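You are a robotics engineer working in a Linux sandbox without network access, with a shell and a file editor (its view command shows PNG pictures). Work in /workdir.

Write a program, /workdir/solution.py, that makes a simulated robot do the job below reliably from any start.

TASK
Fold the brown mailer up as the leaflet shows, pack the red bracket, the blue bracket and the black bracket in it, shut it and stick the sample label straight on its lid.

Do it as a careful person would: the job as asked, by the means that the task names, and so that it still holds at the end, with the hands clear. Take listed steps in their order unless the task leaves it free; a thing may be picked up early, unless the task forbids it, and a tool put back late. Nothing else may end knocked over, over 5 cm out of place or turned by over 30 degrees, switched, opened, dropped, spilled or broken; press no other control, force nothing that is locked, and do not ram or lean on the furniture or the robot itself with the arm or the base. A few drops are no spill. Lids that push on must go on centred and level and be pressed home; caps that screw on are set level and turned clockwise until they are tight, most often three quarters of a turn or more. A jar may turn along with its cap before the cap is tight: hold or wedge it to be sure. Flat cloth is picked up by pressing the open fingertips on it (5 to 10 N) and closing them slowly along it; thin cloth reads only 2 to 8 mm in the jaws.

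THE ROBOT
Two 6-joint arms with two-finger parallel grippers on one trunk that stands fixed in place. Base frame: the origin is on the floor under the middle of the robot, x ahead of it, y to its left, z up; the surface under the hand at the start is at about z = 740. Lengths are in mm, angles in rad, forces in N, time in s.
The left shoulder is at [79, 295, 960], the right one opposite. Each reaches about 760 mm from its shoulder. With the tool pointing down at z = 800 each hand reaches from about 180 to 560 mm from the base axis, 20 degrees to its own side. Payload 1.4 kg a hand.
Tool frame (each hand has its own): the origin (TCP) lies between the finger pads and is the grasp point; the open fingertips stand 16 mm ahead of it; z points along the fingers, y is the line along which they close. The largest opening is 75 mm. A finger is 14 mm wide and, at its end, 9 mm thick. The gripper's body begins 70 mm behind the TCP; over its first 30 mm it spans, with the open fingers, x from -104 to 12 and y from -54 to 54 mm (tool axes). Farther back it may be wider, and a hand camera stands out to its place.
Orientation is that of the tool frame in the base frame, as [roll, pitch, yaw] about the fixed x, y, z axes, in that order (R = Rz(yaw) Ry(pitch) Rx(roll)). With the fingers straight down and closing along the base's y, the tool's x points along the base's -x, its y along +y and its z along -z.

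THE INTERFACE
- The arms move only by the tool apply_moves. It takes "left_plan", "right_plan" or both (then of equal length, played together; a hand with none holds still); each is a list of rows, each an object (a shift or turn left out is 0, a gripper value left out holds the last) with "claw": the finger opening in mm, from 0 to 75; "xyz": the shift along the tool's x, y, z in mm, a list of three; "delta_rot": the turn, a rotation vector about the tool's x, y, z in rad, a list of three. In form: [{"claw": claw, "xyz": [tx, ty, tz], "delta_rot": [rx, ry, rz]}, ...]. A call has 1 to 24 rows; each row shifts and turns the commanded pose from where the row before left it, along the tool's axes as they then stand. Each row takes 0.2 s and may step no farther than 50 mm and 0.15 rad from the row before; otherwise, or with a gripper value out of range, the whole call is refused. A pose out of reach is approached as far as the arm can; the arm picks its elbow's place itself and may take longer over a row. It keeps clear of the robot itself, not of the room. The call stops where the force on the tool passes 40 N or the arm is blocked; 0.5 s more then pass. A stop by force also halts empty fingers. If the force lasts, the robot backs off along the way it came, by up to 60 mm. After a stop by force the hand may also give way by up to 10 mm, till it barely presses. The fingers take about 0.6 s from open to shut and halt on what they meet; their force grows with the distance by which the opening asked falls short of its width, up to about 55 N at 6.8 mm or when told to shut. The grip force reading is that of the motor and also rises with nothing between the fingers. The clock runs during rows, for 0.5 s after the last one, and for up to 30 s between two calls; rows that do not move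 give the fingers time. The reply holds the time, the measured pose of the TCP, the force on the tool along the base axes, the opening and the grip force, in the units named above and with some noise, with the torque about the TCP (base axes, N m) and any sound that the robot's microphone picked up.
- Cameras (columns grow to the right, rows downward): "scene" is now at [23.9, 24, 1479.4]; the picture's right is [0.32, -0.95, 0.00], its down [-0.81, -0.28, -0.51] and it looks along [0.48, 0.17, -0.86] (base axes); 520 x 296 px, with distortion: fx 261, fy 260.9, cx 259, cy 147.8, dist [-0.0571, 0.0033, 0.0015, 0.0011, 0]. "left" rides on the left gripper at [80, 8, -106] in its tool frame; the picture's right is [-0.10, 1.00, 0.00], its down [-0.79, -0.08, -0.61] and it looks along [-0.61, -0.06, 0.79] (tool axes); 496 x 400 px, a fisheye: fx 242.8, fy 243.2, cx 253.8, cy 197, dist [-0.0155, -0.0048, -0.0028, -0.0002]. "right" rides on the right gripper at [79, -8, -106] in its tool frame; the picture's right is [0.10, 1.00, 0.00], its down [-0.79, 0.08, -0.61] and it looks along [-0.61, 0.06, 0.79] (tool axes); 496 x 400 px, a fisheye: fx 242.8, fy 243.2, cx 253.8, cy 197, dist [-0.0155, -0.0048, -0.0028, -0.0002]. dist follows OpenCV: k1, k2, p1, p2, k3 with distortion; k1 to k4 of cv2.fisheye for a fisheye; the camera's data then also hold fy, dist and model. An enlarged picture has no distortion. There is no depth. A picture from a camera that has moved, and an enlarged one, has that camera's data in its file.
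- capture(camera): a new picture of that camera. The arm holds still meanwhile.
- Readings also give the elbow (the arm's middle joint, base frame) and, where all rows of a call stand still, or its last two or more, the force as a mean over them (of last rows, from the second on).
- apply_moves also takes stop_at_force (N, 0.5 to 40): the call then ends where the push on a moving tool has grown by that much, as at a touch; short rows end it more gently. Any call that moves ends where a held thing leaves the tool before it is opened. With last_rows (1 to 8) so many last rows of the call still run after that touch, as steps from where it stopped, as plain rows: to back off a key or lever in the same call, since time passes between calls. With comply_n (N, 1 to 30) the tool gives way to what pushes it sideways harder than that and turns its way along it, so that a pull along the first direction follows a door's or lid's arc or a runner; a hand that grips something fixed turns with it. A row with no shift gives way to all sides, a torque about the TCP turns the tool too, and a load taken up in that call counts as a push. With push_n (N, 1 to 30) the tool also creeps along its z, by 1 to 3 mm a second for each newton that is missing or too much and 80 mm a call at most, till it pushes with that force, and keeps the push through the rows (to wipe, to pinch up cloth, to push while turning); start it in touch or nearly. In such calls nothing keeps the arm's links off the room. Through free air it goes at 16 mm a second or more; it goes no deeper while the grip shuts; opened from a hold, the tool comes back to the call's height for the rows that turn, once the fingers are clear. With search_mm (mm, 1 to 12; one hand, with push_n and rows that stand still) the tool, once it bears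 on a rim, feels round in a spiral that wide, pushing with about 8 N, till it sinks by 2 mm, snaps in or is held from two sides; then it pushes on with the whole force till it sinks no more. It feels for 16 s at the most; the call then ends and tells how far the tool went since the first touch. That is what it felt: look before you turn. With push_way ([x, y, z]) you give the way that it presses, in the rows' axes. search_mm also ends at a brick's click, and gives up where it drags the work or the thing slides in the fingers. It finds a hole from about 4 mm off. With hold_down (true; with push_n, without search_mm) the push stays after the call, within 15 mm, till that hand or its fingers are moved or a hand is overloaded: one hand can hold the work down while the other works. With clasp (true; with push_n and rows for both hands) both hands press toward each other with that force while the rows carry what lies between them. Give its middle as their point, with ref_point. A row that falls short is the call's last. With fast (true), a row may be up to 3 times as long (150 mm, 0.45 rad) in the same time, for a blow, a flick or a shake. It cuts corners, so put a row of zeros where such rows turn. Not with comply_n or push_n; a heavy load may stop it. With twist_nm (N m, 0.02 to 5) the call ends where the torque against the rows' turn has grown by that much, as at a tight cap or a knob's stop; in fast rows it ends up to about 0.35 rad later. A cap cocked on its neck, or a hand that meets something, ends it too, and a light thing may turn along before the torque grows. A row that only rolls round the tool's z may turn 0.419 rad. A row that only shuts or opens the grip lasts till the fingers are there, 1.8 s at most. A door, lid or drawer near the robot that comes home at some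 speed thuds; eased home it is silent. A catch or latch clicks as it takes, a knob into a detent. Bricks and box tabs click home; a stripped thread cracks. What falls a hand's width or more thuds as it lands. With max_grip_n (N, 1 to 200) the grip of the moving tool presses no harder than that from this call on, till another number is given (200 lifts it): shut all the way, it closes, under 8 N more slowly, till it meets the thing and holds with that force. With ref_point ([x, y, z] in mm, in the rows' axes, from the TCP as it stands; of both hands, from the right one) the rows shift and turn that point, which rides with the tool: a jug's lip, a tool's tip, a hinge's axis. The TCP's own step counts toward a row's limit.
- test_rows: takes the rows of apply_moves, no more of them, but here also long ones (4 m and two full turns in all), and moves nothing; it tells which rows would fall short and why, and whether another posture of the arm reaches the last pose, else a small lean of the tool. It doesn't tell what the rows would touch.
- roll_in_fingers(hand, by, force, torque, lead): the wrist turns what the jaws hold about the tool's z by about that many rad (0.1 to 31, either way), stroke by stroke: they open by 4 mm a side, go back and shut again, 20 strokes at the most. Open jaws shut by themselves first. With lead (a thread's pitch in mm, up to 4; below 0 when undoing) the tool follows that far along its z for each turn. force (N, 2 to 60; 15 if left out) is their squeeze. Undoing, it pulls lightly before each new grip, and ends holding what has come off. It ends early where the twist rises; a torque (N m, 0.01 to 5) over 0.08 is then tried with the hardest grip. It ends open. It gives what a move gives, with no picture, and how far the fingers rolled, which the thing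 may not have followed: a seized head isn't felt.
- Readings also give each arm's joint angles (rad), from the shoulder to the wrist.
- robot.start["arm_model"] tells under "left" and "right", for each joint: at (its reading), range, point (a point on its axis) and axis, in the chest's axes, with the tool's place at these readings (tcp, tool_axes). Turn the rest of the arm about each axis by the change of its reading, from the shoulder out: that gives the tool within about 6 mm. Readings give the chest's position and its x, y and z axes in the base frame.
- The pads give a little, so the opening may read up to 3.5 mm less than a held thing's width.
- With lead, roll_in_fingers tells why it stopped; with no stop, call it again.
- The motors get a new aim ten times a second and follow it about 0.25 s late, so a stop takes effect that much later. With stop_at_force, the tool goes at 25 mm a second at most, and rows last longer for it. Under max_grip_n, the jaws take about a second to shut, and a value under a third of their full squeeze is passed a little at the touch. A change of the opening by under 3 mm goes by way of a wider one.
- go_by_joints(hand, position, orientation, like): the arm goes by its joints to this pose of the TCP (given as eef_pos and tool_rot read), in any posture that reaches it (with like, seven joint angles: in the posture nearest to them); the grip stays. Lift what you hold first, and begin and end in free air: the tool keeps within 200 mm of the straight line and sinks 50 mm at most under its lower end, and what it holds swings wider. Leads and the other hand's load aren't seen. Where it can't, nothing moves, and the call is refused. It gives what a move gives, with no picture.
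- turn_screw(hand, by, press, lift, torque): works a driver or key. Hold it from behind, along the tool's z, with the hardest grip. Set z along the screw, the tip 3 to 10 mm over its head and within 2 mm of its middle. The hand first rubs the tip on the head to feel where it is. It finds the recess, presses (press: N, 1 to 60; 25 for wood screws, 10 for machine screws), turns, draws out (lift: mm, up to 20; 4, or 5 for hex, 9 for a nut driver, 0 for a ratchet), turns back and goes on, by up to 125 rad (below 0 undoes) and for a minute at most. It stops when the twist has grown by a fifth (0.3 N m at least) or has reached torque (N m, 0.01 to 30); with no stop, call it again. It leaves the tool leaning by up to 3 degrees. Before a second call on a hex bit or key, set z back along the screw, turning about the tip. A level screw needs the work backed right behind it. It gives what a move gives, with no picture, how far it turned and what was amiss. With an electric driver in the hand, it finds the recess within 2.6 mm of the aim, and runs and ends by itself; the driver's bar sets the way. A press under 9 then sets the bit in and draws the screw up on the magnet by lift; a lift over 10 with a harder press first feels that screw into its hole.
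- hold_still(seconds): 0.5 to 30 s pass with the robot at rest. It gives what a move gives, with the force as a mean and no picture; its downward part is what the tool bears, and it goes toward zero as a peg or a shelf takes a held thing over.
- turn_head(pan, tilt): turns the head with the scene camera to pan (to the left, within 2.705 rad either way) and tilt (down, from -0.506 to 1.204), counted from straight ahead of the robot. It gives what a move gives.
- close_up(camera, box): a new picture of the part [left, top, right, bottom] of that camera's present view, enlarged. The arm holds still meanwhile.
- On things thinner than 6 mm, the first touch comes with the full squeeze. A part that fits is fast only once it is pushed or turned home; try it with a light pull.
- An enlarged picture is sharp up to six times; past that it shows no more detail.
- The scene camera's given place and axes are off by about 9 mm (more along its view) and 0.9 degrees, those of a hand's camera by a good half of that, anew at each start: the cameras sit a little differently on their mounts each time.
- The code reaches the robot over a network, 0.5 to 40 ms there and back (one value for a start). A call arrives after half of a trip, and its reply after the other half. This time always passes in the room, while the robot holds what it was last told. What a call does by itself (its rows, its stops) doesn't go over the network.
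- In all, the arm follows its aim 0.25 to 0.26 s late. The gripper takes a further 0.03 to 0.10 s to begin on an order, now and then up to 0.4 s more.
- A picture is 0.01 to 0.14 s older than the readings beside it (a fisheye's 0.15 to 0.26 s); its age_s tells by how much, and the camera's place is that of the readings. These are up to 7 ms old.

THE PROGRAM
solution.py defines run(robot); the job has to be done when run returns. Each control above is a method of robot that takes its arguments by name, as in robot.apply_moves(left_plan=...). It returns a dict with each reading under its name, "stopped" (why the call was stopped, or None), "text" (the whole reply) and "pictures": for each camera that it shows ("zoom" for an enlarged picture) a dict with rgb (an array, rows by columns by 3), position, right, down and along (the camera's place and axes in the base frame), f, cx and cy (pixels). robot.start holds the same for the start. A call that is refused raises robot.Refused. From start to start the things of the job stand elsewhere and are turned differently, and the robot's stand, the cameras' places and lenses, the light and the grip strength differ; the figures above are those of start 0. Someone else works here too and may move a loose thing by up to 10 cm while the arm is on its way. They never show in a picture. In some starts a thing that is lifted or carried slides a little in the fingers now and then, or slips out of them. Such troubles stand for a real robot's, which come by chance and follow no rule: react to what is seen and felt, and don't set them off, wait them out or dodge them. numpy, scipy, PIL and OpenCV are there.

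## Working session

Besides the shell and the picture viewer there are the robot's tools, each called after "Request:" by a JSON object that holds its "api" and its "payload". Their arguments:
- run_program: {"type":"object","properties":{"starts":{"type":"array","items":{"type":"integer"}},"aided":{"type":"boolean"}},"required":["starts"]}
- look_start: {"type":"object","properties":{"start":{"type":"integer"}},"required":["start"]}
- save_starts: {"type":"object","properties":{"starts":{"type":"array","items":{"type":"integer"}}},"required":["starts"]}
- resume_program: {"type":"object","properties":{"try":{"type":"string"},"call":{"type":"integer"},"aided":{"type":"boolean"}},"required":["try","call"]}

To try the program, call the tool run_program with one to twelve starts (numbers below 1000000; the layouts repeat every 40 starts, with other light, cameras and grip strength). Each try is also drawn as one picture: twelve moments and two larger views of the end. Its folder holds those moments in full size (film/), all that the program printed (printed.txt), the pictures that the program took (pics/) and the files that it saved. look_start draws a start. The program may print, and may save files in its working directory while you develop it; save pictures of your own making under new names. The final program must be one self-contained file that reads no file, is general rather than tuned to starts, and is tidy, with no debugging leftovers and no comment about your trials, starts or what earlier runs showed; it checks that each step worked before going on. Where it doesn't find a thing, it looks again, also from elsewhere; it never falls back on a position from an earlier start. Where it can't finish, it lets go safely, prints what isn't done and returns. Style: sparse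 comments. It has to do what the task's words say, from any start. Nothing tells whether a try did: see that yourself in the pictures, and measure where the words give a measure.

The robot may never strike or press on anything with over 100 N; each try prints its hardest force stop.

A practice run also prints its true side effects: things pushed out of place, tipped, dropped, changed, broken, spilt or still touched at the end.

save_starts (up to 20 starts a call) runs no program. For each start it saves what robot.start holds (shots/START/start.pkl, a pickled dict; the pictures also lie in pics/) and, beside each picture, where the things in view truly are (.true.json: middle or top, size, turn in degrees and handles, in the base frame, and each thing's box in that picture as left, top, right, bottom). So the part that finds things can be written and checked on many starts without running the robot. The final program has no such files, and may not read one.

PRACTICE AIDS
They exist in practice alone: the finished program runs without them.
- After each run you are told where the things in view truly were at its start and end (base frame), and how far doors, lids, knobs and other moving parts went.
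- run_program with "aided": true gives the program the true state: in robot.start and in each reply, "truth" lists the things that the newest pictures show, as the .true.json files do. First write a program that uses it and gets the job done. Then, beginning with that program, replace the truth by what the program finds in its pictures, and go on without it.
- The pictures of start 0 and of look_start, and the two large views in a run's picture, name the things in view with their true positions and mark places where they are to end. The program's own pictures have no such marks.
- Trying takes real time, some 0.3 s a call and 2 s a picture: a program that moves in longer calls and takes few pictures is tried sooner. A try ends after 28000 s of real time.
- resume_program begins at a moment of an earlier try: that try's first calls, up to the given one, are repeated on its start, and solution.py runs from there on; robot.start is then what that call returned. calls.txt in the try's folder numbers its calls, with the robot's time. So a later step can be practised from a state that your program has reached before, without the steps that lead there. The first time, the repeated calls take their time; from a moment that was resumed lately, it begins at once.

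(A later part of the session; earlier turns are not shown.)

```bash
cd /workdir; cat src/g_ways.py
```

```text
# ---------------------------------------------------------------- attitudes and contacts

def tipped(axis, degrees):
    return turns(np.multiply.outer(rad(degrees), axis))


def attitude(camera, toward=0, tilt=0):
    """Fingers down with the camera standing out to one bearing, then pointed toward another (degrees)."""
    return tipped(Z, toward) @ tipped(-Y, tilt) @ tipped(Z, np.subtract(camera, toward) - 180) @ DOWN


def options(*values):
    """Every combination of the values, as one array for each of them."""
    return vec(*product(*values)).T


def attitudes(cameras, towards, tilts):
    return attitude(*vec(*[(c, a, t) for c in cameras for t in tilts for a in (towards if t else [0])]).T)


ATTITUDES = attitudes(range(0, 360, 18), range(0, 360, 20), (0, 12, 23, 33, 43))
STEEPNESS = (1 + ATTITUDES[:, 2, 2]) * 4
LEVEL = np.concatenate([attitudes((a, a + 180), [a], (8, 18, 26, 34, 42)) for a in range(0, 360, 15)])


def xyz(x, y, z):
    return np.stack(np.broadcast_arrays(x, y, z), -1).astype(float)


def tip_at(r, point, tip=TIP):
    """Poses with these attitudes that have a point of the tool at a point."""
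    return stack(r, point - (r @ tip[..., None])[..., 0])


def tip_corners(r, claw):
    return vec(*[(x, s * (claw / 2 + y), 16) for x in (-6, 8) for y in (0, 9) for s in (-1, 1)]) @ r.swapaxes(-1, -2)


def touching(r, claw, point, push):
    """Poses with the fingertips centred on a point as they come up to it along push."""
    tips = tip_corners(r, claw)
    middle = tips.mean(-2)
    return stack(r, point - middle - push * ((tips - middle[..., None, :]) @ push).max(-1)[..., None])


def standing(r, claw, point, push=0 * Z):
    """As touching, but with the fingertips' lowest corner at the point's height."""
    poses = touching(r, claw, point, push)
    poses[..., 2, 3] = point[..., 2] - tip_corners(r, claw)[..., 2].min(-1)
    return poses


def on_edge(r, point, y):
    """Poses with the lower end of a fingertip's edge, at the tool's y, on a point."""
    return tip_at(r, point, xyz(np.where(r[..., 2, 0] > 0.05, -6, np.where(r[..., 2, 0] < -0.05, 8, 1)), y, 16))


def gripping(panel, point, slant=0, flip=1):
    """Poses with the tips closed on a point of a panel's frame, slanted in its plane toward its y."""
    r = tipped(Z, slant) @ np.c_[-Y, Z, -X] @ tipped(Z, 90 - 90 * np.asarray(flip))
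    return panel @ tip_at(r, point)


def toward(r, direction):
    """+1 where the tool's y has a part along a direction, else -1."""
    return np.sign(r[..., 1] @ direction)


# ---------------------------------------------------------------- ways to raise the front and back walls

WALL = LID_Y - WALL_Y
SPRING = 0.58  # the share of a fold that a crease keeps


def prying(box, hand):
    """One finger stands on the base while the other presses on the front wall's edge and rolls up with it."""
    rolls = (14,) if box.angles["front"] < 4 else (18, 22, 26, 30, 34)
    x, slant, camera, roll = options((-66, -44, 44, 66), (-28, -14, 0, 14, 28), (0, 180), rolls)
    ways = Ways(hand, np.abs(slant) / 7 + np.abs(x) / 40 - roll / 3)
    upright = tipped(Y, slant) @ attitude(camera)

    def pose(angle, claw):
        return box.pose @ on_edge(tipped(-X, angle) @ upright, xyz(x, 21 - WALL_Y, CARD),
                                  toward(upright, Y) * (claw / 2 + 9))

    ways.pose, ways.roll, ways.heel = pose, roll, xyz(1, toward(upright, Y) * 42, 16)
    ways.add(shifted(pose(0, 75), Z * 40), 75)
    for angle, claw in ((0, 75), (roll / 2, 64), (roll, 56)):
        ways.add(pose(angle, claw), claw)
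    return ways


def scooping(box, hand):
    """One finger slips under the raised front wall; the jaws shut and swing it upright."""
    tilts = [t for t in (44, 36, 28, 20, 12, 4) if 55 <= t + box.angles["front"] <= 98] or [44]
    x, slant, camera, tilt = options((-68, -52, -36, 36, 52, 68), (-40, -27, -14, 0, 14, 27, 40), (0, 180), tilts)
    ways = Ways(hand, np.abs(slant) / 7 + np.abs(x) / 40 + (max(tilts) - tilt) / 6)
    upright = tipped(Y, slant) @ attitude(camera)
    r, angle = tipped(X, tilt) @ upright, rad(box.angles["front"])
    low = np.maximum(9 * np.sin(rad(tilt)), WALL * np.sin(angle) - 22)
    y = -WALL_Y - WALL * np.cos(angle) + (WALL * np.sin(angle) - low) * np.tan(rad(tilt))
    for out, back, claw in ((11, 60, 30), (11, 14, 30), (10, 0, 30), (-1, 0, 30), (-1, 0, 8)):
        ways.add(box.pose @ backed(on_edge(r, xyz(x, y - out, low), -toward(upright, Y) * claw / 2), back), claw)
    for lean in (tilt, tilt / 2, 0 * tilt):
        point = xyz(x, -WALL_Y, MID) + (WALL - 16) * xyz(0, -np.sin(rad(lean)), np.cos(rad(lean)))
        ways.add(box.pose @ tip_at(tipped(X, lean) @ upright, point), 0)
    return ways


def pinning(box, hand, spots, claw, folds, inward):
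    """The open fingertips press the mailer to the bench, with the hand as far to its own side as may be."""
    s = SIDES[hand]
    poses = np.concatenate([standing(LEVEL, claw, vec(s * x, y, CARD)) for x, y in spots])
    tips = np.abs(spread(poses, xyz(1, (-claw / 2 - 5, claw / 2 + 5), 16))).max(1)
    poses = poses[(tips[:, 0] < max(x for x, _ in spots) + 30) & (tips[:, 1] < 46 + 25 * (box.angles["back"] < 20))]
    aside = (s * spread(poses, hand_points(claw))[..., 0]).min(1)
    poses, aside = poses[aside > -40], aside[aside > -40]
    ways = Ways(hand, (s * poses[:, 0, 3] * inward - np.minimum(aside, 90) * 0.5) / 3)
    cloud = np.concatenate([box.bent(angles).raised() for angles in [{}] + folds])
    ways.add(box.pose @ backed(poses, 40), claw, cloud)
    ways.add(box.pose @ poses, claw, cloud, push=-14 * Z)
    return ways


def sweeping(box, hand):
    """The closed fingers push the front wall over toward the base."""
    ways, start = Weave(hand, STEEPNESS), box.angles["front"]
    rest, r = box.raised(chain("front")), box.pose[:3, :3] @ ATTITUDES
    for k, angle in enumerate([start] * 3 + [a for a in (70, 90, 110, 125, 137) if a > start + 10] + [147]):
        bent = box.bent({"front": angle})
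        push, own = bent.frame("front")[:3, 2], bent.cloud(chain("front"))
        point = at(bent.frame("front"), (43, SIDES[hand] * 22, -MID))
        poses, near = touching(r, 0, point - push * 12 * (k < 2), push), np.linalg.norm(own - point, axis=1) < 35
        ways.add(backed(poses, 50 * (k == 0)), 0, np.r_[rest, own[~near] + push * 4], own[near],
                 17 * unit(push - Z) if angle == 147 else push * np.clip(0.5 * k - 1, 0, 2))
    return ways


def carrying(box, hand, name="front"):
    """A grip on a standing wall from above."""
    y, slant, flip = options((-58, -28, 28, 58), (-40, -22, 0, 22, 40), (1, -1))
    ways = Ways(hand, np.abs(slant) / 10 + np.abs(y) / 20)
    poses, rest = gripping(box.frame(name), xyz(38, y, 0), slant, flip), box.cloud(but=[name])
    ways.add(backed(poses, 45), 26, rest)
    ways.add(poses, 26, rest)
    return ways


def heeled(box, side, angle=15):
    """The blank tilted about its far rear rim, so that the back ear on one side stands off the bench."""
    s = SIDES[side]
    return box.moved(box.pose @ hinge(vec(-s * END_X, 50.8, 0), unit([0.4 * s, 0.92, 0]), -s * rad(angle)))


def heeling(box, side):
    ways = carrying(box, other(side))
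    poses = ways.steps[1][0]
    tilted = heeled(box, side)
    poses = tilted.pose @ inv(box.pose) @ poses
    ways.add(poses, 0)
    ways.add(backed(poses, 55), 30)
    ways.cost = ways.cost + SIDES[side] * (inv(box.pose) @ ways.steps[1][0])[:, 0, 3] / 15
    return ways


# The back wall's fold, the base's pitch, the held ear's fold, and the push downward.
RAISE = ((0, 25, 0, 0), (30, 25, 0, 0), (60, 22, 0, 0), (90, 17, 0, 0), (110, 15, 0, 0), (124, 12, 0, 0))
CRUSH = ((135, 6, -10, 1), (142, 2, -22, 2), (149, 0, -32, 3), (130, 8, -20, 0))
RELAX = ((115, 14, -18, 0), (100, 14, -14, 0), (86, 10, -10, 0))


def pitched(box, back, pitch):
    return box.bent({"back": back}).moved(box.pose @ hinge(vec(0, -WALL_Y, 0), X, rad(pitch)))


def levering(box, side):
    """The flat back ear is the handle by which the back wall is folded against the bench."""
    s, ear = SIDES[side], side + " back ear"
    slant, = options((22, 25, 28, 32))
    ways = Ways(side, np.abs(slant - 28) / 3)

    def grip(state, angle):
        return gripping(state.bent({ear: angle}).frame(ear), vec(29, 16 * s, 0), slant * s, s)

    first = grip(heeled(box, side), 12) if box.angles["back"] < 30 else grip(box, box.angles[ear])
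    ways.add(backed(first, 60), 60)
    ways.add(first, 60)
    for back, pitch, angle, force in tuple(row for row in RAISE if row[0] > box.angles["back"] - 5) + CRUSH + RELAX:
        ways.add(grip(pitched(box, back, pitch), angle), 0, push=-Z * force)
    ways.add(backed(ways.steps[-1][0], 50), 24)
    return ways


def crushing(box, hand):
    """The closed fingers bear down on the back wall while the other hand holds it folded over."""
    r = box.pose[:3, :3] @ attitudes(range(0, 360, 24), range(0, 360, 45), (0, 14, 28))
    ways = Ways(hand, (1 + r[:, 2, 2]) * 12)
    for (back, pitch, *_), force, off in zip(RAISE[-1:] * 2 + CRUSH + CRUSH[-1:], (0, 0, 3, 8, 14, 0, 0), (50, 4, 0, 0, 0, 4, 50)):
        bent = pitched(box, back, pitch)
        push, wall = bent.frame("back")[:3, 2], bent.cloud(["back"])
        point = at(bent.frame("back"), (41, -SIDES[hand] * 30, -MID)) + off * unit(Z - push)
        ways.add(touching(r, 0, point, push), 0, bent.raised(["back"]), wall, force * unit(push - Z))
    return ways


# ---------------------------------------------------------------- ways to close a side

def tucking(box, side, name, last=143):
    """The closed fingers sweep an ear in, low above the base."""
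    ways, start = Weave(side, STEEPNESS), box.angles[name]
    rest, r = box.raised([name]), box.pose[:3, :3] @ ATTITUDES
    for k, angle in enumerate([start] * 3 + [a for a in (30, 60, 90, 115, 132) if a > start + 10] + [last]):
        bent = box.bent({name: angle})
        push, own = unit(bent.frame(name)[:3, 2] * (1, 1, 0)), bent.cloud([name])
        point = at(bent.frame(name), (np.interp(angle, (0, 60), (43, 39)), 0, -MID))
        point[2] = TABLE + np.interp(angle, (100, 135), (12, 6))
        poses = standing(r, 0, point - push * 8 * (k < 2), push)
        ways.add(backed(poses, 50 * (k == 0)), 0, np.r_[rest, own[own[:, 2] > point[2] + 30] + push * 4], own,
                 push * min(0.3 * k, 1.2) * (k > 1))
    return ways


EARS = {side: [side + " front ear", side + " back ear"] for side in SIDES}


def flap(side):
    return chain(side + " outer")


def curling(box, side):
    """The closed fingertips walk the side flap's end up and in, which breaks its upper creases."""
    s = SIDES[side]
    lean, = options((15, 24, 33))
    ways, r = Ways(side, lean / 6), tipped(X, lean) @ attitude(-90)
    inward, rest = -s * box.pose[:3, 0], box.raised(flap(side))
    for x, z, force, down in ((225, 22, 0, 0), (224, 0, 0, 5), (213, 0, 6.5, 3), (211, 16, 6.5, 0), (205, 31, 5.5, 0),
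                              (194, 44, 4, 0), (178, 52, 3, 0), (160, 54, 1.5, 0), (142, 48, 1.5, 0),
                              (175, 52, 0, 0), (210, 50, 0, 0), (215, 90, 0, 0)):
        ways.add(box.pose @ tip_at(r, vec(s * x, -10, z), vec(8, -9 * toward(r[0], s * X), 16)), 0,
                 rest if x > 170 else NOTHING, push=inward * force - Z * down)
    return ways


def lifting(box, side):
    """A grip on the inner wall lifts the outer one, which breaks its crease."""
    s = SIDES[side]
    slant, = options((20, 30, 40))
    ways, inward = Ways(side, np.abs(slant - 28) / 4), -s * box.pose[:3, 0]

    def grip(outer, slope):
        bent = box.bent({side + " outer": outer, side + " top": slope - outer - 3, side + " inner": 3})
        return gripping(bent.frame(side + " inner"), vec(30, -5 * s, 0), -slant * s, s)

    start, slope = box.angles[side + " outer"], np.clip(sum(box.angles[name] for name in flap(side)), 50, 80)
    ways.add(backed(grip(start, slope), 50), 45)
    ways.add(grip(start, slope), 45)
    for outer, slope in ((max(20, start), 64), (max(40, start), 68), (60, 74), (72, 80)):
        ways.add(grip(outer, slope), 0, push=3 * (Z * np.cos(rad(outer)) + inward * np.sin(rad(outer))))
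    ways.add(grip(40, 66), 0)
    ways.add(backed(grip(40, 66), 45), 40)
    return ways


def squaring(box, side, name):
    """A grip on a tucked ear pulls its wall upright."""
    s, way = SIDES[side], 1 if "front" in name else -1
    forward, y = options((22, 30, 38, 45), (16, 22))
    ways, r = Ways(side, np.abs(forward - 30) / 8 - y / 6), tipped(X, forward) @ attitude(-90)
    poses = box.pose @ tip_at(r, xyz(s * 91, -way * y, 30))
    rest = np.r_[box.raised(EARS[side]), box.bent({"front": 90, "back": 90}).raised(EARS[side])]
    pulled = shifted(poses, way * 5 * box.pose[:3, 1] - 3 * Z)
    ways.add(backed(poses, 50), 30, rest)
    ways.add(poses, 30, rest)
    ways.add(pulled, 0, push=way * 1.5 * box.pose[:3, 1] - 2 * Z)
    ways.add(backed(pulled, 50), 24)
    return ways


# The trailing finger's place (x, z), the opening, the leans outward and forward, the pushes inward and down.
ROLL = ((215, 86, 50, 42, 20, 0, 0), (215, 36, 50, 42, 20, 0, 0), (185, 28, 50, 42, 18, 0, 0),
        (150, 28, 50, 42, 15, 0.5, 0), (130, 33, 50, 42, 15, 0.5, 0), (112, 40, 50, 42, 15, 0.5, 0),
        (96, 44, 50, 42, 18, 0.5, 0), (96, 44, 50, 30, 22, 0.5, 0), (96, 44, 50, 18, 28, 0.5, 1),
        (96, 40, 47, 8, 30, 0.5, 2), (96, 33, 41, 3, 30, 0.5, 3), (96, 24, 31, 2, 30, 0.5, 2),
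        (96, 13, 24, 0, 30, 0.5, 1))
CLICK = ((97, 9, 11, -4, 30, 0, 0), (99, 12, 24, -2, 30, 0, 0), (99, 30, 24, -3, 30, 0, 0), (99, 30, 12, -6, 30, 0, 0),
         (97, 14, 12, -6, 30, 0, 8), (99, 12, 24, -2, 30, 0, 0))
LEAVE = ((104, 22, 60, 0, 30, 0, 0), (108, 84, 60, 0, 30, 0, 0))


def clamping(box, side):
    """A light grip on a finished side wall."""
    s = SIDES[side]
    y, slant, flip = options((-24, -8, 8), (0, 12, 24, 36, 48), (1, -1))
    ways, wall = Ways(side, np.abs(y) / 12 + slant / 24), flap(side) + EARS[side]
    poses = box.pose @ tip_at(tipped(X, slant) @ attitude(-90 * flip), xyz(s * 90, y, 20))
    ways.add(backed(poses, 60), 30, box.raised(wall))
    ways.add(poses, 30, box.raised(wall))
    ways.grip = 6.5
    return ways


def seating(box, side):
    """The closed fingertips press on the top of a rolled wall."""
    forward, lean = options((10, 20, 30, 40), (0, 12))
    ways, s = Ways(side, forward / 10 + lean / 4), SIDES[side]
    poses = box.pose @ standing(tipped(X, forward) @ tipped(Y, s * lean) @ attitude(-90), 0, vec(s * 90, -6, 61))
    for up, force in ((30, 0), (0, 0), (0, 16), (0, 0), (30, 0)):
        ways.add(shifted(poses, Z * up), 0, box.raised(flap(side) + EARS[side]), push=-Z * force)
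    return ways


def rolling(box, side):
    """One finger raises the outer wall while the other rolls the inner wall over it."""
    s = SIDES[side]
    extra, = options((0, 5, 10))
    ways = Ways(side, extra / 3)
    for x, z, claw, lean, forward, force, down in ROLL + CLICK + LEAVE:
        r = tipped(X, forward + extra) @ tipped(Y, s * lean) @ attitude(-90)
        y = -np.tan(rad(30)) * max(z - 44, 0) * (x < 200)
        ways.add(box.pose @ tip_at(r, vec(s * x, y, z), vec(8, toward(r[0], s * X) * claw / 2, 16)), claw,
                 push=-s * box.pose[:3, 0] * force - Z * down)
    return ways


# ---------------------------------------------------------------- ways to fold and shut the lid

def lid_attitudes(box, side, slant, swing, flip):
    """Fingers pointing inward along the lid's plane and closing across it."""
    s = SIDES[side]
    r = gripping(np.eye(4), 0 * X, -s * (90 - slant), flip)[:, :3, :3]
    return box.frame("lid")[:3, :3] @ r @ tipped(X, swing * flip)


def holding(box, side):
    """A pinch on the lid and its flat wing."""
    slant, flip = options((0, 15, 30, 45, 60), (1, -1))
    ways, rest = Ways(side), box.cloud(but=[side + " wing", "lid"])
    poses = tip_at(lid_attitudes(box, side, slant, 0 * slant, flip),
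                   at(box.frame("lid"), (38, -SIDES[side] * (WING_X - 12), 0)))
    ways.add(backed(poses, 70), 40, box.cloud())
    ways.add(poses, 40, rest)
    return ways


def bending(box, side, name):
    """A grip on a wing or on the tuck turns it on its crease."""
    s = SIDES[side]
    if name == "tuck":
        spot, slant, flip = options(range(3), (0, 20, 35, 50, 65, 80, 90), (1, -1))
        point, slant, angles = vec((30, 52, 0), (24, 62, 0), (34, 30, 0))[spot.astype(int)] * (1, -s, 1), -s * slant, (30, 55, 75, 95, 75, 55)
    else:
        y, slant, flip = options((-10, 0, 8), (0, 15, 30, 45, 60), (1, -1))
        point, slant, angles = xyz(24, y * s, 0), s * slant, (20, 42, 65, 42)
    ways, rest = Ways(side), box.cloud(but=[name])
    poses = [gripping(box.bent({name: a}).frame(name), point, slant, flip) for a in (box.angles[name], *angles)]
    ways.add(backed(poses[0], 50), 30, rest)
    ways.add(poses[0], 30, rest)
    for pose in poses[1:]:
        ways.add(pose, 0, rest)
    ways.add(poses[-1], 30, rest)
    ways.add(backed(poses[-1], 50), 30, rest)
    return ways


def folding(box, side):
    """One finger pushes a wing over while the other passes behind the lid; then they pinch it flat."""
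    name = side + " wing"
    slant, swing, flip = options((0, 8, 15, 22, 30, 38, 45, 60), (-8, 0, 8), (1, -1))
    ways, r = Ways(side, np.abs(swing) / 5), lid_attitudes(box, side, slant, swing, flip)
    crease, rest = box.crease(name), box.cloud(but=[name, "lid"])
    y = at(inv(crease), at(box.frame("lid"), (55, 0, 0)))[1]
    lead = xyz(1, toward(r, crease[:3, 2]) * 24.5, 16)
    ways.add(backed(tip_at(r, at(crease, (40, y, -4)), lead), 45), 40, box.cloud())
    for x, z, along, across in ((40, -4, 0, 0), (33, 18, 0, 0.5), (18, 34, -1, 1), (0, 38, -2, 0.3),
                                (-20, 38, -3, -0.5), (-42, 38, -2.5, -0.5)):
        ways.add(tip_at(r, at(crease, (x, y, z)), lead), 40, rest, push=crease[:3, :3] @ vec(along, 0, across))
    ways.add(shifted(ways.steps[-1][0], -crease[:3, 2] * 13), 0, rest)
    return ways


def tipping(box, hand, grips):
    """The hand that pinches the lid folds it forward against the bench, then lets go."""
    ways, hold = Ways(hand), inv(box.frame("lid")) @ grips
    for angle, force in ((box.angles["lid"], 0), (15, 3), (30, 3), (45, 3), (28, 0)):
        lid = box.bent({"lid": angle}).frame("lid")
        ways.add(lid @ hold, 0, push=-Z * force)
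    ways.add(shifted(lid @ hold, lid[:3, 2] * 22), 62)
    ways.add(backed(ways.steps[-1][0], 70), 62)
    return ways


def backing(box, hand):
    """The closed fingers stand on the bench as a stop behind the back wall."""
    s = SIDES[hand]
    r = attitudes(range(0, 360, 15), range(0, 360, 15), (25, 35, 45, 52))
    poses = np.concatenate([standing(r, 0, vec(s * x, WALL_Y + 4, 0), -Y) for x in (15, 35, 55)])
    aside = (s * spread(poses, hand_points(0))[..., 0]).min(1)
    poses = poses[aside > 0]
    ways = Ways(hand, np.abs(s * spread(poses, TIP[None])[:, 0, 0] - 25) / 8)
    lid = np.concatenate([box.bent({"lid": a}).cloud(["lid", "tuck"]) for a in (box.angles["lid"], 60)])
    ways.add(box.pose @ shifted(poses, (0, 20, 20)), 0, box.cloud())
    ways.add(box.pose @ poses, 0, np.r_[lid, box.cloud(but=["lid", "tuck", "back", "base"])], box.cloud(["back"]))
    return ways


def shutting(box, hand):
    """The lower finger steers the tuck in behind the front wall, then the upper one brings the lid down."""
    tilt, lean, swing, camera, x = options((42, 48), (-24, -12, 0, 12, 24), (-24, -12, 0, 12, 24), (0, 180), (-25, 25))
    ways = Ways(hand, (np.abs(lean) + np.abs(swing)) / 10 + SIDES[hand] * x / 12)
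    r = box.pose[:3, :3] @ tipped(Z, swing) @ tipped(Y, lean) @ tipped(X, tilt) @ attitude(camera)
    lower, lid, tuck = -toward(r, box.pose[:3, 1]), box.angles["lid"], box.angles["tuck"]
    for a, b, force in ((lid, tuck - 16, 0), (lid, tuck, 0), (40, 66, 1), (50, 82, 2), (57, 94, 3), (66, 96, 3.3),
                        (73, 96, 3.3)):
        bent = box.bent({"lid": a, "tuck": b})
        ways.add(tip_at(r, at(bent.frame("tuck"), xyz(36, -x, -MID)), xyz(1, lower * 21, 16)), 42,
                 bent.raised(chain("lid") + ["front"]), push=bent.frame("tuck")[:3, 2] * force)
    for claw in (32, 22, 12):
        ways.add(tip_at(r, at(box.pose, xyz(x, -57, 64)), xyz(1, lower * claw / 2, 16)), claw, push=-4 * Z)
    ways.add(shifted(ways.steps[-1][0], Z * 30), 12)
    poses = tip_at(r, at(box.pose, xyz(x, -30, 62)))
    for up, force in ((30, 0), (0, 0), (0, 8), (0, 0), (60, 0)):
        ways.add(shifted(poses, Z * up), 0, push=-Z * force)
    return ways


# ---------------------------------------------------------------- ways to move the brackets and the label

def cuboid(xs, ys, zs):
    return vec(*product(xs, ys, zs))


def moving(hand, name, start, ends, cloud, claw=48, twists=(-20, 0, 20), leans=(0,)):
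    """A grip on a bracket's web takes it from one pose to any of the others. Jaws set askew turn it as they shut."""
    camera, tilt, twist, lean, end = options((90, 270), (-46, -36, -24, -12, 0, 12, 24, 36, 46), twists, leans,
                                             range(len(ends)))
    ways = Ways(hand, np.abs(tilt) / 12 + np.abs(twist) / 9 + np.abs(lean) / 5, but=[name])
    ways.ends, r = ends[end.astype(int)], attitude(camera, camera + 180, tilt)
    hold, askew = tip_at(r, Z * 14), tipped(Z, twist) @ tipped(Y, lean) @ r
    pick = tip_at(askew, xyz(-lean / 20, 0, 14))
    pick[:, 2, 3] += np.maximum(3 - pick[:, 2, 3] - tip_corners(askew, claw)[..., 2].min(1), 0)
    pick = start @ pick
    own = at(start, np.r_[cuboid((-7, 7), (-33, -20, 20, 33), (8, 22, 36)), cuboid((-12, 12), (-22, 0, 22), [6])])
    ways.add(backed(pick, 60), claw, cloud)
    ways.add(pick, claw, cloud, own)
    ways.add(shifted(pick, Z * 60), 8)
    ways.add(shifted(ways.ends @ hold, Z * 70), 8, cloud)
    ways.add(ways.ends @ hold, 26, cloud)
    ways.add(backed(ways.ends @ hold, 75), 26, cloud)
    return ways


MANNERS = ({}, {"claw": 62, "twists": (-42, 42)}, {"claw": 38, "twists": (-35, -18, 0, 18, 35), "leans": (-42, -24, 24, 42)})


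def slots(box, x):
    return np.array([box.pose @ flat(x, 0, yaw, CARD + 1) for yaw in (0, np.pi)])


def label_place(box):
    return box.pose @ flat(18, 4, 0, 59)


def labelling(box, hand, label):
    """A pinch on the label's overhang takes it off the feeder and lays it on the lid."""
    slope, slant, flip, turn = options((25, 35, 45), (-75, -55, -35, -18, 0, 18, 35, 55, 75), (1, -1), (0, 180))
    ways = Ways(hand, np.abs(slope - 25) / 8 + np.abs(slant) / 25 + turn / 90, but=["label"])
    ways.places = label_place(box) @ stack(tipped(Z, turn), 0 * X)

    def grip(slope, up):
        edge = stack(tipped(Z, -90) @ tipped(-Y, slope), xyz(np.sign(slant) * np.minimum(np.abs(slant) / 3, 18), -26, up))
        return gripping(edge, 0 * X, slant, flip)

    pick, lay = label @ grip(slope, 0), ways.places @ grip(slope + 8, 9)
    ways.add(backed(pick, 45), 30, box.cloud())
    ways.add(pick, 30, box.cloud())
    ways.add(shifted(pick, Z * 15 - label[:3, 1] * 10), 0)
    ways.add(shifted(pick, Z * 70 - label[:3, 1] * 30), 0)
    ways.add(shifted(lay, Z * 60), 0)
    ways.add(lay, 0, box.cloud(but=["lid"]))
    for back, up in ((0, 6), (14, 6), (40, 10), (60, 40)):
        ways.add(stack(np.eye(3), Z * up - ways.places[:, :3, 1] * back) @ lay, 14)
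    return ways


def dabbing(hand, place, spots, cloud=NOTHING):
    """The closed fingertips press on spots of the label."""
    ways = Ways(hand, (1 + LEVEL[:, 2, 2]) * 8)
    for spot in spots:
        poses = place @ standing(LEVEL, 0, vec(*spot, 0))
        ways.add(shifted(poses, Z * 22), 0, cloud)
        ways.add(poses, 0, cloud)
    return ways
```

```bash
cd /workdir; cat src/f_plan.py
```

```text
# ---------------------------------------------------------------- the hand's bulk

AMPLE = 28  # gaps are not told apart beyond this


class Block:
    """A convex piece of the hand, from its rectangular sections (z, x from, x to, y from, y to)."""

    def __init__(self, *sections):
        corners = vec(*[(x, y, z) for z, x0, x1, y0, y1 in sections for x in (x0, x1) for y in (y0, y1)])
        self.corners = corners
        self.faces = np.unique(ConvexHull(corners).equations.round(5), axis=0).astype(np.float32)
        edges = [(k, k ^ bit) for k in range(len(corners)) for bit in (1, 2)] + list(enumerate(range(4, len(corners))))
        points = np.concatenate([np.linspace(corners[a], corners[b], 2 + int(np.ptp(corners[[a, b]], axis=0).max() / 38))
                                 for a, b in edges])
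        self.points = points[np.unique((points / 13).round(), axis=0, return_index=True)[1]]

    def distance(self, points):
        """The least gap to each of a stack of clouds, given as (x, y, z) by clouds by points."""
        low, high = self.corners.min(0) - AMPLE, self.corners.max(0) + AMPLE
        near = np.logical_and.reduce([(p > a) & (p < b) for p, a, b in zip(points, np.float32(low), np.float32(high))])
        found = np.full(near.shape, AMPLE, np.float32)
        found[near] = (self.faces[:, :3] @ points[:, near] + self.faces[:, 3:]).max(0)
        return found.min(1)


FINGER = [Block((16, -6, 8, 0, 9), (0, -22, 8, 0, 10), (-32, -56, 8, 0, 17)),
          Block((-32, -56, 8, 0, 17), (-50, -90, 8, 0, 26), (-66, -90, 8, 0, 28))]
BODY = [Block((-58, -92, 10, -44, 44), (-70, -104, 12, -54, 54), (-126, -102, 11, -56, 56)),
        Block((-96, 0, 100, -28, 28), (-140, 0, 108, -28, 28)),
        Block((-120, -80, -8, -36, 36), (-205, -84, -4, -40, 40))]

# Balls (x, y, z, radius) that stand for the hand, the two wrist links and the forearm.
BALLS = [vec(*b) for b in (
    [(-6, -3, -77, 19), (-66, 6, -68, 11), (-98, -35, -100, 8), (-100, 35, -98, 6), (-50, -35, -97, 9),
     (-44, 39, -99, 9), (-18, -54, -113, 6), (-12, 35, -97, 8), (-44, 4, -146, 34), (91, 0, -124, 10), (39, 2, -124, 4)],
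    [(-2, 0, 2, 38), (66, 0, -9, 39)],
    [(0, -28, 13, 35), (2, 31, 12, 33), (68, 0, 83, 37), (-29, 0, 37, 9)],
    [(-53, 0, 0, 32), (-121, 0, 0, 29)])]
RADII = np.concatenate(BALLS)[:, 3]
LINKS = slice(len(BALLS[0]), None)
NOTHING = np.zeros((0, 3))


def spread(poses, points):
    """Where points of the tool are at each of a stack of poses."""
    return points @ poses[..., :3, :3].swapaxes(-1, -2) + poses[..., None, :3, 3]


def hand_points(claw):
    finger = np.concatenate([b.points for b in FINGER]) + Y * claw / 2
    return np.concatenate([finger, finger * (1, -1, 1)] + [b.points for b in BODY])


def balls(arm, poses):
    q = arm.ik(inv(arm.shoulder(arm.error)) @ poses)
    bearing, pitch, fore = -arm.side * q[..., 0], q[..., 1:4].sum(-1), q[..., 1:3].sum(-1) - CROOK
    out = np.stack([np.cos(bearing), np.sin(bearing), 0 * bearing], -1)
    pivot = np.cross(Z, out)
    link = np.sin(pitch)[..., None] * out + np.cos(pitch)[..., None] * Z
    along = np.sin(fore)[..., None] * out + np.cos(fore)[..., None] * Z
    swing = np.cross(link, pivot)
    x, y, z, p = np.moveaxis(poses[..., :3, :], -1, 0)
    wrist = p + WRIST[0] * x + WRIST[2] * z
    frames = [(p, x, y, z), (wrist, swing, np.cross(z, swing), z),
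              (wrist - 74 * link, swing, pivot, link), (wrist - 74 * link, along, pivot, np.cross(along, pivot))]
    return np.concatenate([o[..., None, :] + b[:, :3] @ np.stack(axes, -2) for b, (o, *axes) in zip(BALLS, frames)], -2)


def posture(arm):
    """An arm's balls where the robot takes it to be, and where it is told to be."""
    return balls(arm, np.array([arm.fk(arm.q), arm.command]))


def as_read(arm, poses):
    return arm.fk(arm.solve(poses))


def apart(a, b):
    """The least gap between each of the arm postures a and all of the postures b."""
    b = b[np.isfinite(b).all((1, 2))]
    b, radii = b.reshape(-1, 3), np.tile(RADII, len(b))
    squares = (a * a).sum(-1)[..., None] + (b * b).sum(-1) - 2 * a @ b.T
    return ((np.sqrt(np.maximum(squares, 0)) - radii).min(-1, initial=999) - RADII).min(-1)


def gaps(poses, claw, cloud):
    """How far the fingers, and the rest of the hand, stay from a cloud at each of the poses."""
    found, cloud = np.full((2, len(poses)), 99.0), np.float32(np.c_[cloud, np.ones(len(cloud))].T)
    for first in range(0, len(poses) if cloud.size else 0, 64):
        points = np.float32(np.linalg.inv(poses[first:first + 64])[:, :3].swapaxes(0, 1)) @ cloud
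        found[1, first:first + 64] = np.min([b.distance(points) for b in BODY], 0)
        points[1] = np.abs(points[1]) - claw / 2
        found[0, first:first + 64] = np.min([b.distance(points) for b in FINGER], 0)
    return found


# ---------------------------------------------------------------- what stands about

class Bench:
    """The bench's front edge, and blocks (pose of the middle, half sizes) around all that must not be touched."""

    def __init__(self):
        self.front = 0.0
        self.blocks = {}

    def put(self, name, pose, xs, ys, zs):
        limits = vec(xs, ys, zs)
        self.blocks[name] = pose @ frame(p=limits.mean(1)), np.ptp(limits, axis=1) / 2

    def without(self, *names):
        bench = Bench()
        bench.front, bench.blocks = self.front, {name: block for name, block in self.blocks.items() if name not in names}
        return bench

    def solids(self, *names):
        return [at(pose, half * vec(*product((-1, 1), repeat=3))) for name, (pose, half) in self.blocks.items()
                if name in names]

    def distance(self, points, radii=0.0, but=()):
        """The least gap to the blocks for each of a stack of point sets."""
        least, points = np.full(len(points), 50.0), np.ascontiguousarray(np.moveaxis(points, -1, 0), np.float32)
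        low, high = points.min(2).T - np.max(radii) - 50, points.max(2).T + np.max(radii) + 50
        for name, (pose, half) in self.blocks.items():
            extent = np.abs(pose[:3, :3]) @ half
            near = ((low < pose[:3, 3] + extent) & (high > pose[:3, 3] - extent)).all(1)
            if name not in but and near.any():
                local = np.tensordot(np.float32(pose[:3, :3].T), points[:, near] - np.float32(pose[:3, 3, None, None]), 1)
                beyond = np.abs(local) - np.float32(half[:, None, None])
                found = np.sqrt((np.maximum(beyond, 0) ** 2).sum(0)) + np.minimum(beyond.max(0), 0)
                least[near] = np.minimum(least[near], (found - radii).min(1))
        return least


def trunk_gap(points):
    x, y, z = np.moveaxis(points, -1, 0)
    return np.minimum(*[np.hypot(np.maximum(a, 0), np.maximum(b, 0)) + np.minimum(np.maximum(a, b), 0)
                        for a, b in ((x - 166, z - 864), (x - 88, np.minimum(np.abs(y) - 240, z - 1000)))])


def reach(arm, poses):
    """How far, in mm, each pose is from the limits of the arm's reach."""
    q = arm.solve(poses)
    free = np.minimum(np.minimum(arm.margin(q), 2.5 - q[..., 2]) * 150, 64 * (q[..., 2] - CROOK) ** 2) - 3
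    return np.where(free > 0, free, -99)


def told(arm, poses, pushes):
    """Where the arm has to be told to go to press at these poses, and how far that stretches it."""
    q = np.nan_to_num(arm.solve(poses))
    more = arm.strain(q, pushes)
    stretch = arm.stretch(q, q + more)
    return arm.truly(q + more / np.maximum(stretch, 1)[:, None]), stretch


def postures(arm, legs):
    """The postures that an arm will pass through, or be told to, along legs."""
    poses, _, pushes = map(np.array, zip(*legs))
    return balls(arm, as_read(arm, np.r_[poses, told(arm, poses, pushes)[0]]))


def leeway(arm, bench, poses, claw, mate=None, but=(), push=0 * Z):
    """The least room that each pose leaves to the arm's limits, the trunk, the clutter and the other arm."""
    free = reach(arm, poses)
    k = np.flatnonzero(free > 0)
    if len(k):
        b, hand = balls(arm, poses[k]), spread(poses[k], hand_points(claw))
        found = [free[k], bench.distance(hand, 4, but), bench.distance(b[:, LINKS], RADII[LINKS] + 4)]
        stances = [(poses[k], b, hand)]
        if np.abs(push).max() > 3:
            orders, stretch = told(arm, poses[k], np.broadcast_to(push, (len(poses), 3))[k])
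            found.append(125 - 100 * stretch)
            stances.append((orders, balls(arm, orders), spread(orders, hand_points(claw))))
        for stance, b, hand in stances:
            found += [(trunk_gap(b) - RADII).min(1), trunk_gap(hand).min(1)]
            if mate is not None:
                found.append(0.7 * apart(balls(arm, as_read(arm, stance)), mate) - 4)
        free[k] = np.nan_to_num(np.min(found, 0), nan=-99)
    return free


def elbow_room(poses, claw, cloud, touched):
    """The least room that each pose leaves to the bench top and the mailer. The fingers may meet `touched`."""
    upper = hand_points(claw)
    free = (poses[:, 2, :3] @ upper[upper[:, 2] < -20].T).min(1) + poses[:, 2, 3] - TABLE
    k = np.flatnonzero(free > -5)
    fingers, body = gaps(poses[k], claw, touched)
    free[k] = np.min([free[k], body, np.where(fingers > 0, 99, 12 + 4 * fingers), *gaps(poses[k], claw, cloud)], 0)
    return free


# ---------------------------------------------------------------- choosing among ways to move

class Ways:
    """Ways for a hand to do one thing: each step has a stack of tool poses, one for each way."""

    def __init__(self, hand, cost=0.0, but=()):
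        self.hand, self.cost, self.but, self.steps, self.grip = hand, cost, but, [], 0

    def add(self, poses, claw, cloud=NOTHING, touched=NOTHING, push=0 * Z):
        self.steps.append((poses, claw, cloud, touched, push))

    def rooms(self, arm, bench, mate, steps):
        free = np.full(len(steps[0][0]), 99.0)
        for poses, claw, _, _, push in steps:
            k = np.flatnonzero(free > -12)
            free[k] = np.minimum(free[k], leeway(arm, bench, poses[k], claw, mate, self.but, push))
        for poses, claw, cloud, touched, _ in steps:
            k = np.flatnonzero(free > -12)
            free[k] = np.minimum(free[k], elbow_room(poses[k], claw, cloud, touched))
        return free

    def straying(self, near):
        """A cost for starting away from where the hand is."""
        return 0 if near is None else np.minimum(np.linalg.norm((self.steps[0][0] - near) * (20, 20, 20, 0.1), axis=(1, 2)), 6)

    def choose(self, rig, bench, mate=None, near=None):
        """Notes the best way's number, legs, room and score."""
        free = self.rooms(rig[self.hand], bench, mate, self.steps)
        scores = np.minimum(free, 8) + np.minimum(free, 24) / 4 + 3 * np.minimum(free, 0) - self.cost - self.straying(near)
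        self.way = k = np.argmax(scores)
        self.room, self.score = free[k], scores[k]
        self.legs = [(poses[k], claw, push) for poses, claw, _, _, push in self.steps]
        return self

    def groups(self):
        return [self.steps]

    @cached_property
    def sample(self):
        """Some of the ways that keep clear of the mailer itself."""
        samples = []
        for steps in self.groups():
            order, own = np.random.default_rng(0).permutation(len(steps[0][0])), np.zeros(0)
            while len(own) < len(order) and (own >= 4).sum() < 48:
                some = order[len(own):len(own) + 256]
                own = np.r_[own, np.min([elbow_room(poses[some], *more[:3]) for poses, *more in steps], 0)]
            samples.append(order[:len(own)][own >= min(own.max() - 4, 4)][:48])
        return samples

    def placed(self, rig, bench, shifts, floor):
        """The room of the best way, with the mailer moved by each of the shifts."""
        least = np.full(len(shifts), 99.0)
        for steps, good in zip(self.groups(), self.sample):
            best = np.full(len(shifts), -99.0)
            for some in np.split(good, [6]):
                live = np.flatnonzero((least > floor) & (best < np.minimum(least, 18)))
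                free = np.full((len(live), len(some)), 99.0)
                for check in (lambda poses, *_: reach(rig[self.hand], poses),
                              lambda poses, claw, push: leeway(rig[self.hand], bench, poses, claw, None, self.but, push)):
                    for poses, claw, _, _, push in steps:
                        n, k = np.nonzero(free > np.maximum(best[live], floor)[:, None])
                        free[n, k] = np.minimum(free[n, k], check(shifts[live[n]] @ poses[some[k]], claw,
                                                                  shifts[live[n], :3, :3] @ push))
                best[live] = np.maximum(best[live], free.max(1, initial=-99))
            least = np.minimum(least, best)
        return least


class Weave(Ways):
    """A motion whose steps may each be taken in an attitude of its own."""

    def groups(self):
        return [[step] for step in self.steps]

    def choose(self, rig, bench, mate=None, near=None):
        arm = rig[self.hand]
        frees = [self.rooms(arm, bench, mate, steps) for steps in self.groups()]
        total, before, trail = np.zeros(1), None, []
        for (poses, *_), free in zip(self.steps, frees):
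            cost = np.maximum(16 - free, 0) ** 2 / 16 + self.cost + (0 if trail else self.straying(near))
            keep = np.argsort(cost)[:260]
            q = np.nan_to_num(arm.ik(poses[keep]), nan=9)
            turning = np.zeros(len(q)) if before is None else ((before[:, None] - q) ** 2 * (4, 2, 2, 2, 2, 1)).sum(-1)
            sums = total[:, None] + 8 * turning
            total, before = sums.min(0) + cost[keep], q
            trail.append((keep, sums.argmin(0)))
        k, picks = total.argmin(), []
        for keep, came in trail[::-1]:
            picks.insert(0, keep[k])
            k = came[k]
        self.room = self.score = min(free[k] for free, k in zip(frees, picks))
        self.legs = [(poses[k], claw, push) for (poses, claw, _, _, push), k in zip(self.steps, picks)]
        return self


PLACES = np.array([flat(x, y, rad(yaw)) for x in range(300, 541, 20) for y in range(-120, 341, 25)
                   for yaw in range(-160, -29, 10)])
MISSES = np.array([flat(5 * x, 5 * y, rad(1.5 * x * y), 0) for x in (-1, 1) for y in (-1, 1)])


def distances(places, pose):
    """How far places lie from a pose, in mm, with turning counted in."""
    return np.linalg.norm((places - pose) * (110, 110, 0, 1), axis=(-2, -1))


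def footing(bench, box, shifts):
    """The mailer's room among the clutter, and that of its base on the bench."""
    corners = spread(shifts, at(box.pose, list(product((-WALL_X, WALL_X), (-WALL_Y, WALL_Y), [0]))))
    cloud = box.cloud()
    cloud = cloud[np.unique((cloud / 36).round(), axis=0, return_index=True)[1]]
    cloud = spread(shifts, cloud)
    return np.min([corners[..., 0].min(1) - bench.front + 20, bench.distance(cloud, 6), trunk_gap(cloud).min(1)], 0)


def rate_places(rig, bench, places, states, needs, floor=0):
    """The least room that a stretch of work leaves if the mailer lies at each of the places."""
    shifts = places @ inv(states[0].pose)
    free = np.full(len(places), 99.0)
    for rate in ([lambda s, b=b: footing(bench, b, s) for b in states]
                 + [lambda s, w=w: w.placed(rig, bench, s, floor) for w in needs]):
        k = np.flatnonzero(free > floor)
        if len(k):
            free[k] = np.minimum(free[k], rate(shifts[k]))
    return free


def slide(bench, box, place):
    """Poses along which the mailer can be slid to a place, and the room lacking on them."""
    middle = frame(p=at(inv(box.pose), box.cloud().mean(0)) * (1, 1, 0))
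    start, end = (vec(*(t @ middle)[:2, 3], 200 * (wrap(yaw_of(t) + 1) - 1)) for t in (box.pose, place))
    rng, best = np.random.default_rng(0), (-np.inf,)
    for attempt in range(300):
        vias = [start + (end - start) * s + rng.normal(size=3) * 70 for s in np.sort(rng.random(min(attempt, 1 + attempt % 2)))]
        stations = [start] + vias + [end]
        line = np.concatenate([[start]] + [np.linspace(a, b, 2 + int(np.linalg.norm(b - a) / 22))[1:]
                                           for a, b in zip(stations, stations[1:])])
        poses = stack(turns(line[:, 2:] / 200 * Z), xyz(line[:, 0], line[:, 1], TABLE)) @ inv(middle)
        free = footing(bench, box, poses @ inv(box.pose))
        steps = np.arange(len(free))
        room = (free - np.min([free[0] + steps - 2, free[-1] + steps[::-1] - 2, 0 * steps + 8], 0)).min()
        best = max(best, (min(room, 0) - len(poses) / 20, poses, room), key=lambda b: b[0])
        if best[2] >= 0 and (attempt == 0 or attempt > 60):
            break
    return best[1:]


# ---------------------------------------------------------------- through free air

def lifted(arm, pose, height):
    """Joints for a posture that high above a pose, drawn in toward the shoulder as far as need be."""
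    inward = unit((arm.points[0] - pose[:3, 3]) * (1, 1, 0))
    q = arm.solve(np.array([shifted(pose, Z * height + inward * s) for s in np.arange(0, 200, 10)]))
    q = q[np.argmax(q[:, 2] > 0.7)] if (q[:, 2] > 0.7).any() else arm.q
    return np.clip(q, arm.limits[:, 0] + 0.08, arm.limits[:, 1] - 0.08)


def route(arm, bench, goal, claw, cloud, mate, but=(), high=False):
    """Tool poses along straight joint motions that keep clear of everything, and the room lacking on them."""
    start, end = arm.solve(arm.aim), arm.solve(goal)
    start = start if arm.margin(start) > 0 else arm.q
    if arm.margin(end) < 0:
        raise Failed("a pose is out of the %s arm's reach" % arm.hand)
    rng, rest, best = np.random.default_rng(0), arm.solve(home_pose(arm)), (-np.inf, None)
    heights = [(0, 0), (40, 40), (100, 40), (40, 100), (100, 100), (160, 160), (220, 220)]
    for attempt in range(70):
        up, down = heights[attempt % 7]
        vias = [lifted(arm, arm.aim, up), lifted(arm, goal, down)] if up else []
        if attempt >= 7:
            middle = (start + end) / 2 if attempt % 2 else rest
            via = middle + rng.normal(size=6) * (0.2, 0.25, 0.25, 0.3, 0.35, 0.5) * (attempt > 20)
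            vias.insert(len(vias) // 2, np.clip(via, arm.limits[:, 0] + 0.1, arm.limits[:, 1] - 0.1))
        stations = [start] + vias + [end]
        q = np.concatenate([np.linspace(a, b, 2 + int(np.abs((b - a) * (18, 18, 14, 11, 11, 11)).max()))[1:]
                            for a, b in zip(stations, stations[1:])])
        poses = arm.truly(q)
        ends = np.minimum(np.arange(len(q)) + 1, np.arange(len(q))[::-1])
        wanted, widest = np.minimum(ends * 6 - 4, 22), max(claw, arm.claw)
        score = (leeway(arm, bench, poses, widest, mate, but) - np.minimum(wanted, 14))[:-1].min(initial=9)
        if score > best[0]:
            links = np.linalg.norm(balls(arm, poses)[:, LINKS, None] - cloud[::4], axis=-1).min(-1, initial=99)
            free = np.min([elbow_room(poses, widest, cloud, NOTHING), elbow_room(poses, claw, cloud, NOTHING),
                           (links - RADII[LINKS]).min(1), spread(poses, hand_points(widest))[..., 2].min(1) - TABLE,
                           (backed(poses, -85)[:, 2, 3] - TABLE - 60) if high else 99 + 0 * ends], 0)
            best = max(best, (min(score, (free - wanted)[:-1].min(initial=9)), q), key=lambda b: b[0])
        if best[0] >= (0 if attempt < 14 else -5):
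            break
    return [arm.truly(q) for q in best[1][:-1]] + [goal], best[0]


def home_pose(arm):
    return frame(attitude(180, 0, 22), (310, arm.side * 335, 1050))
```

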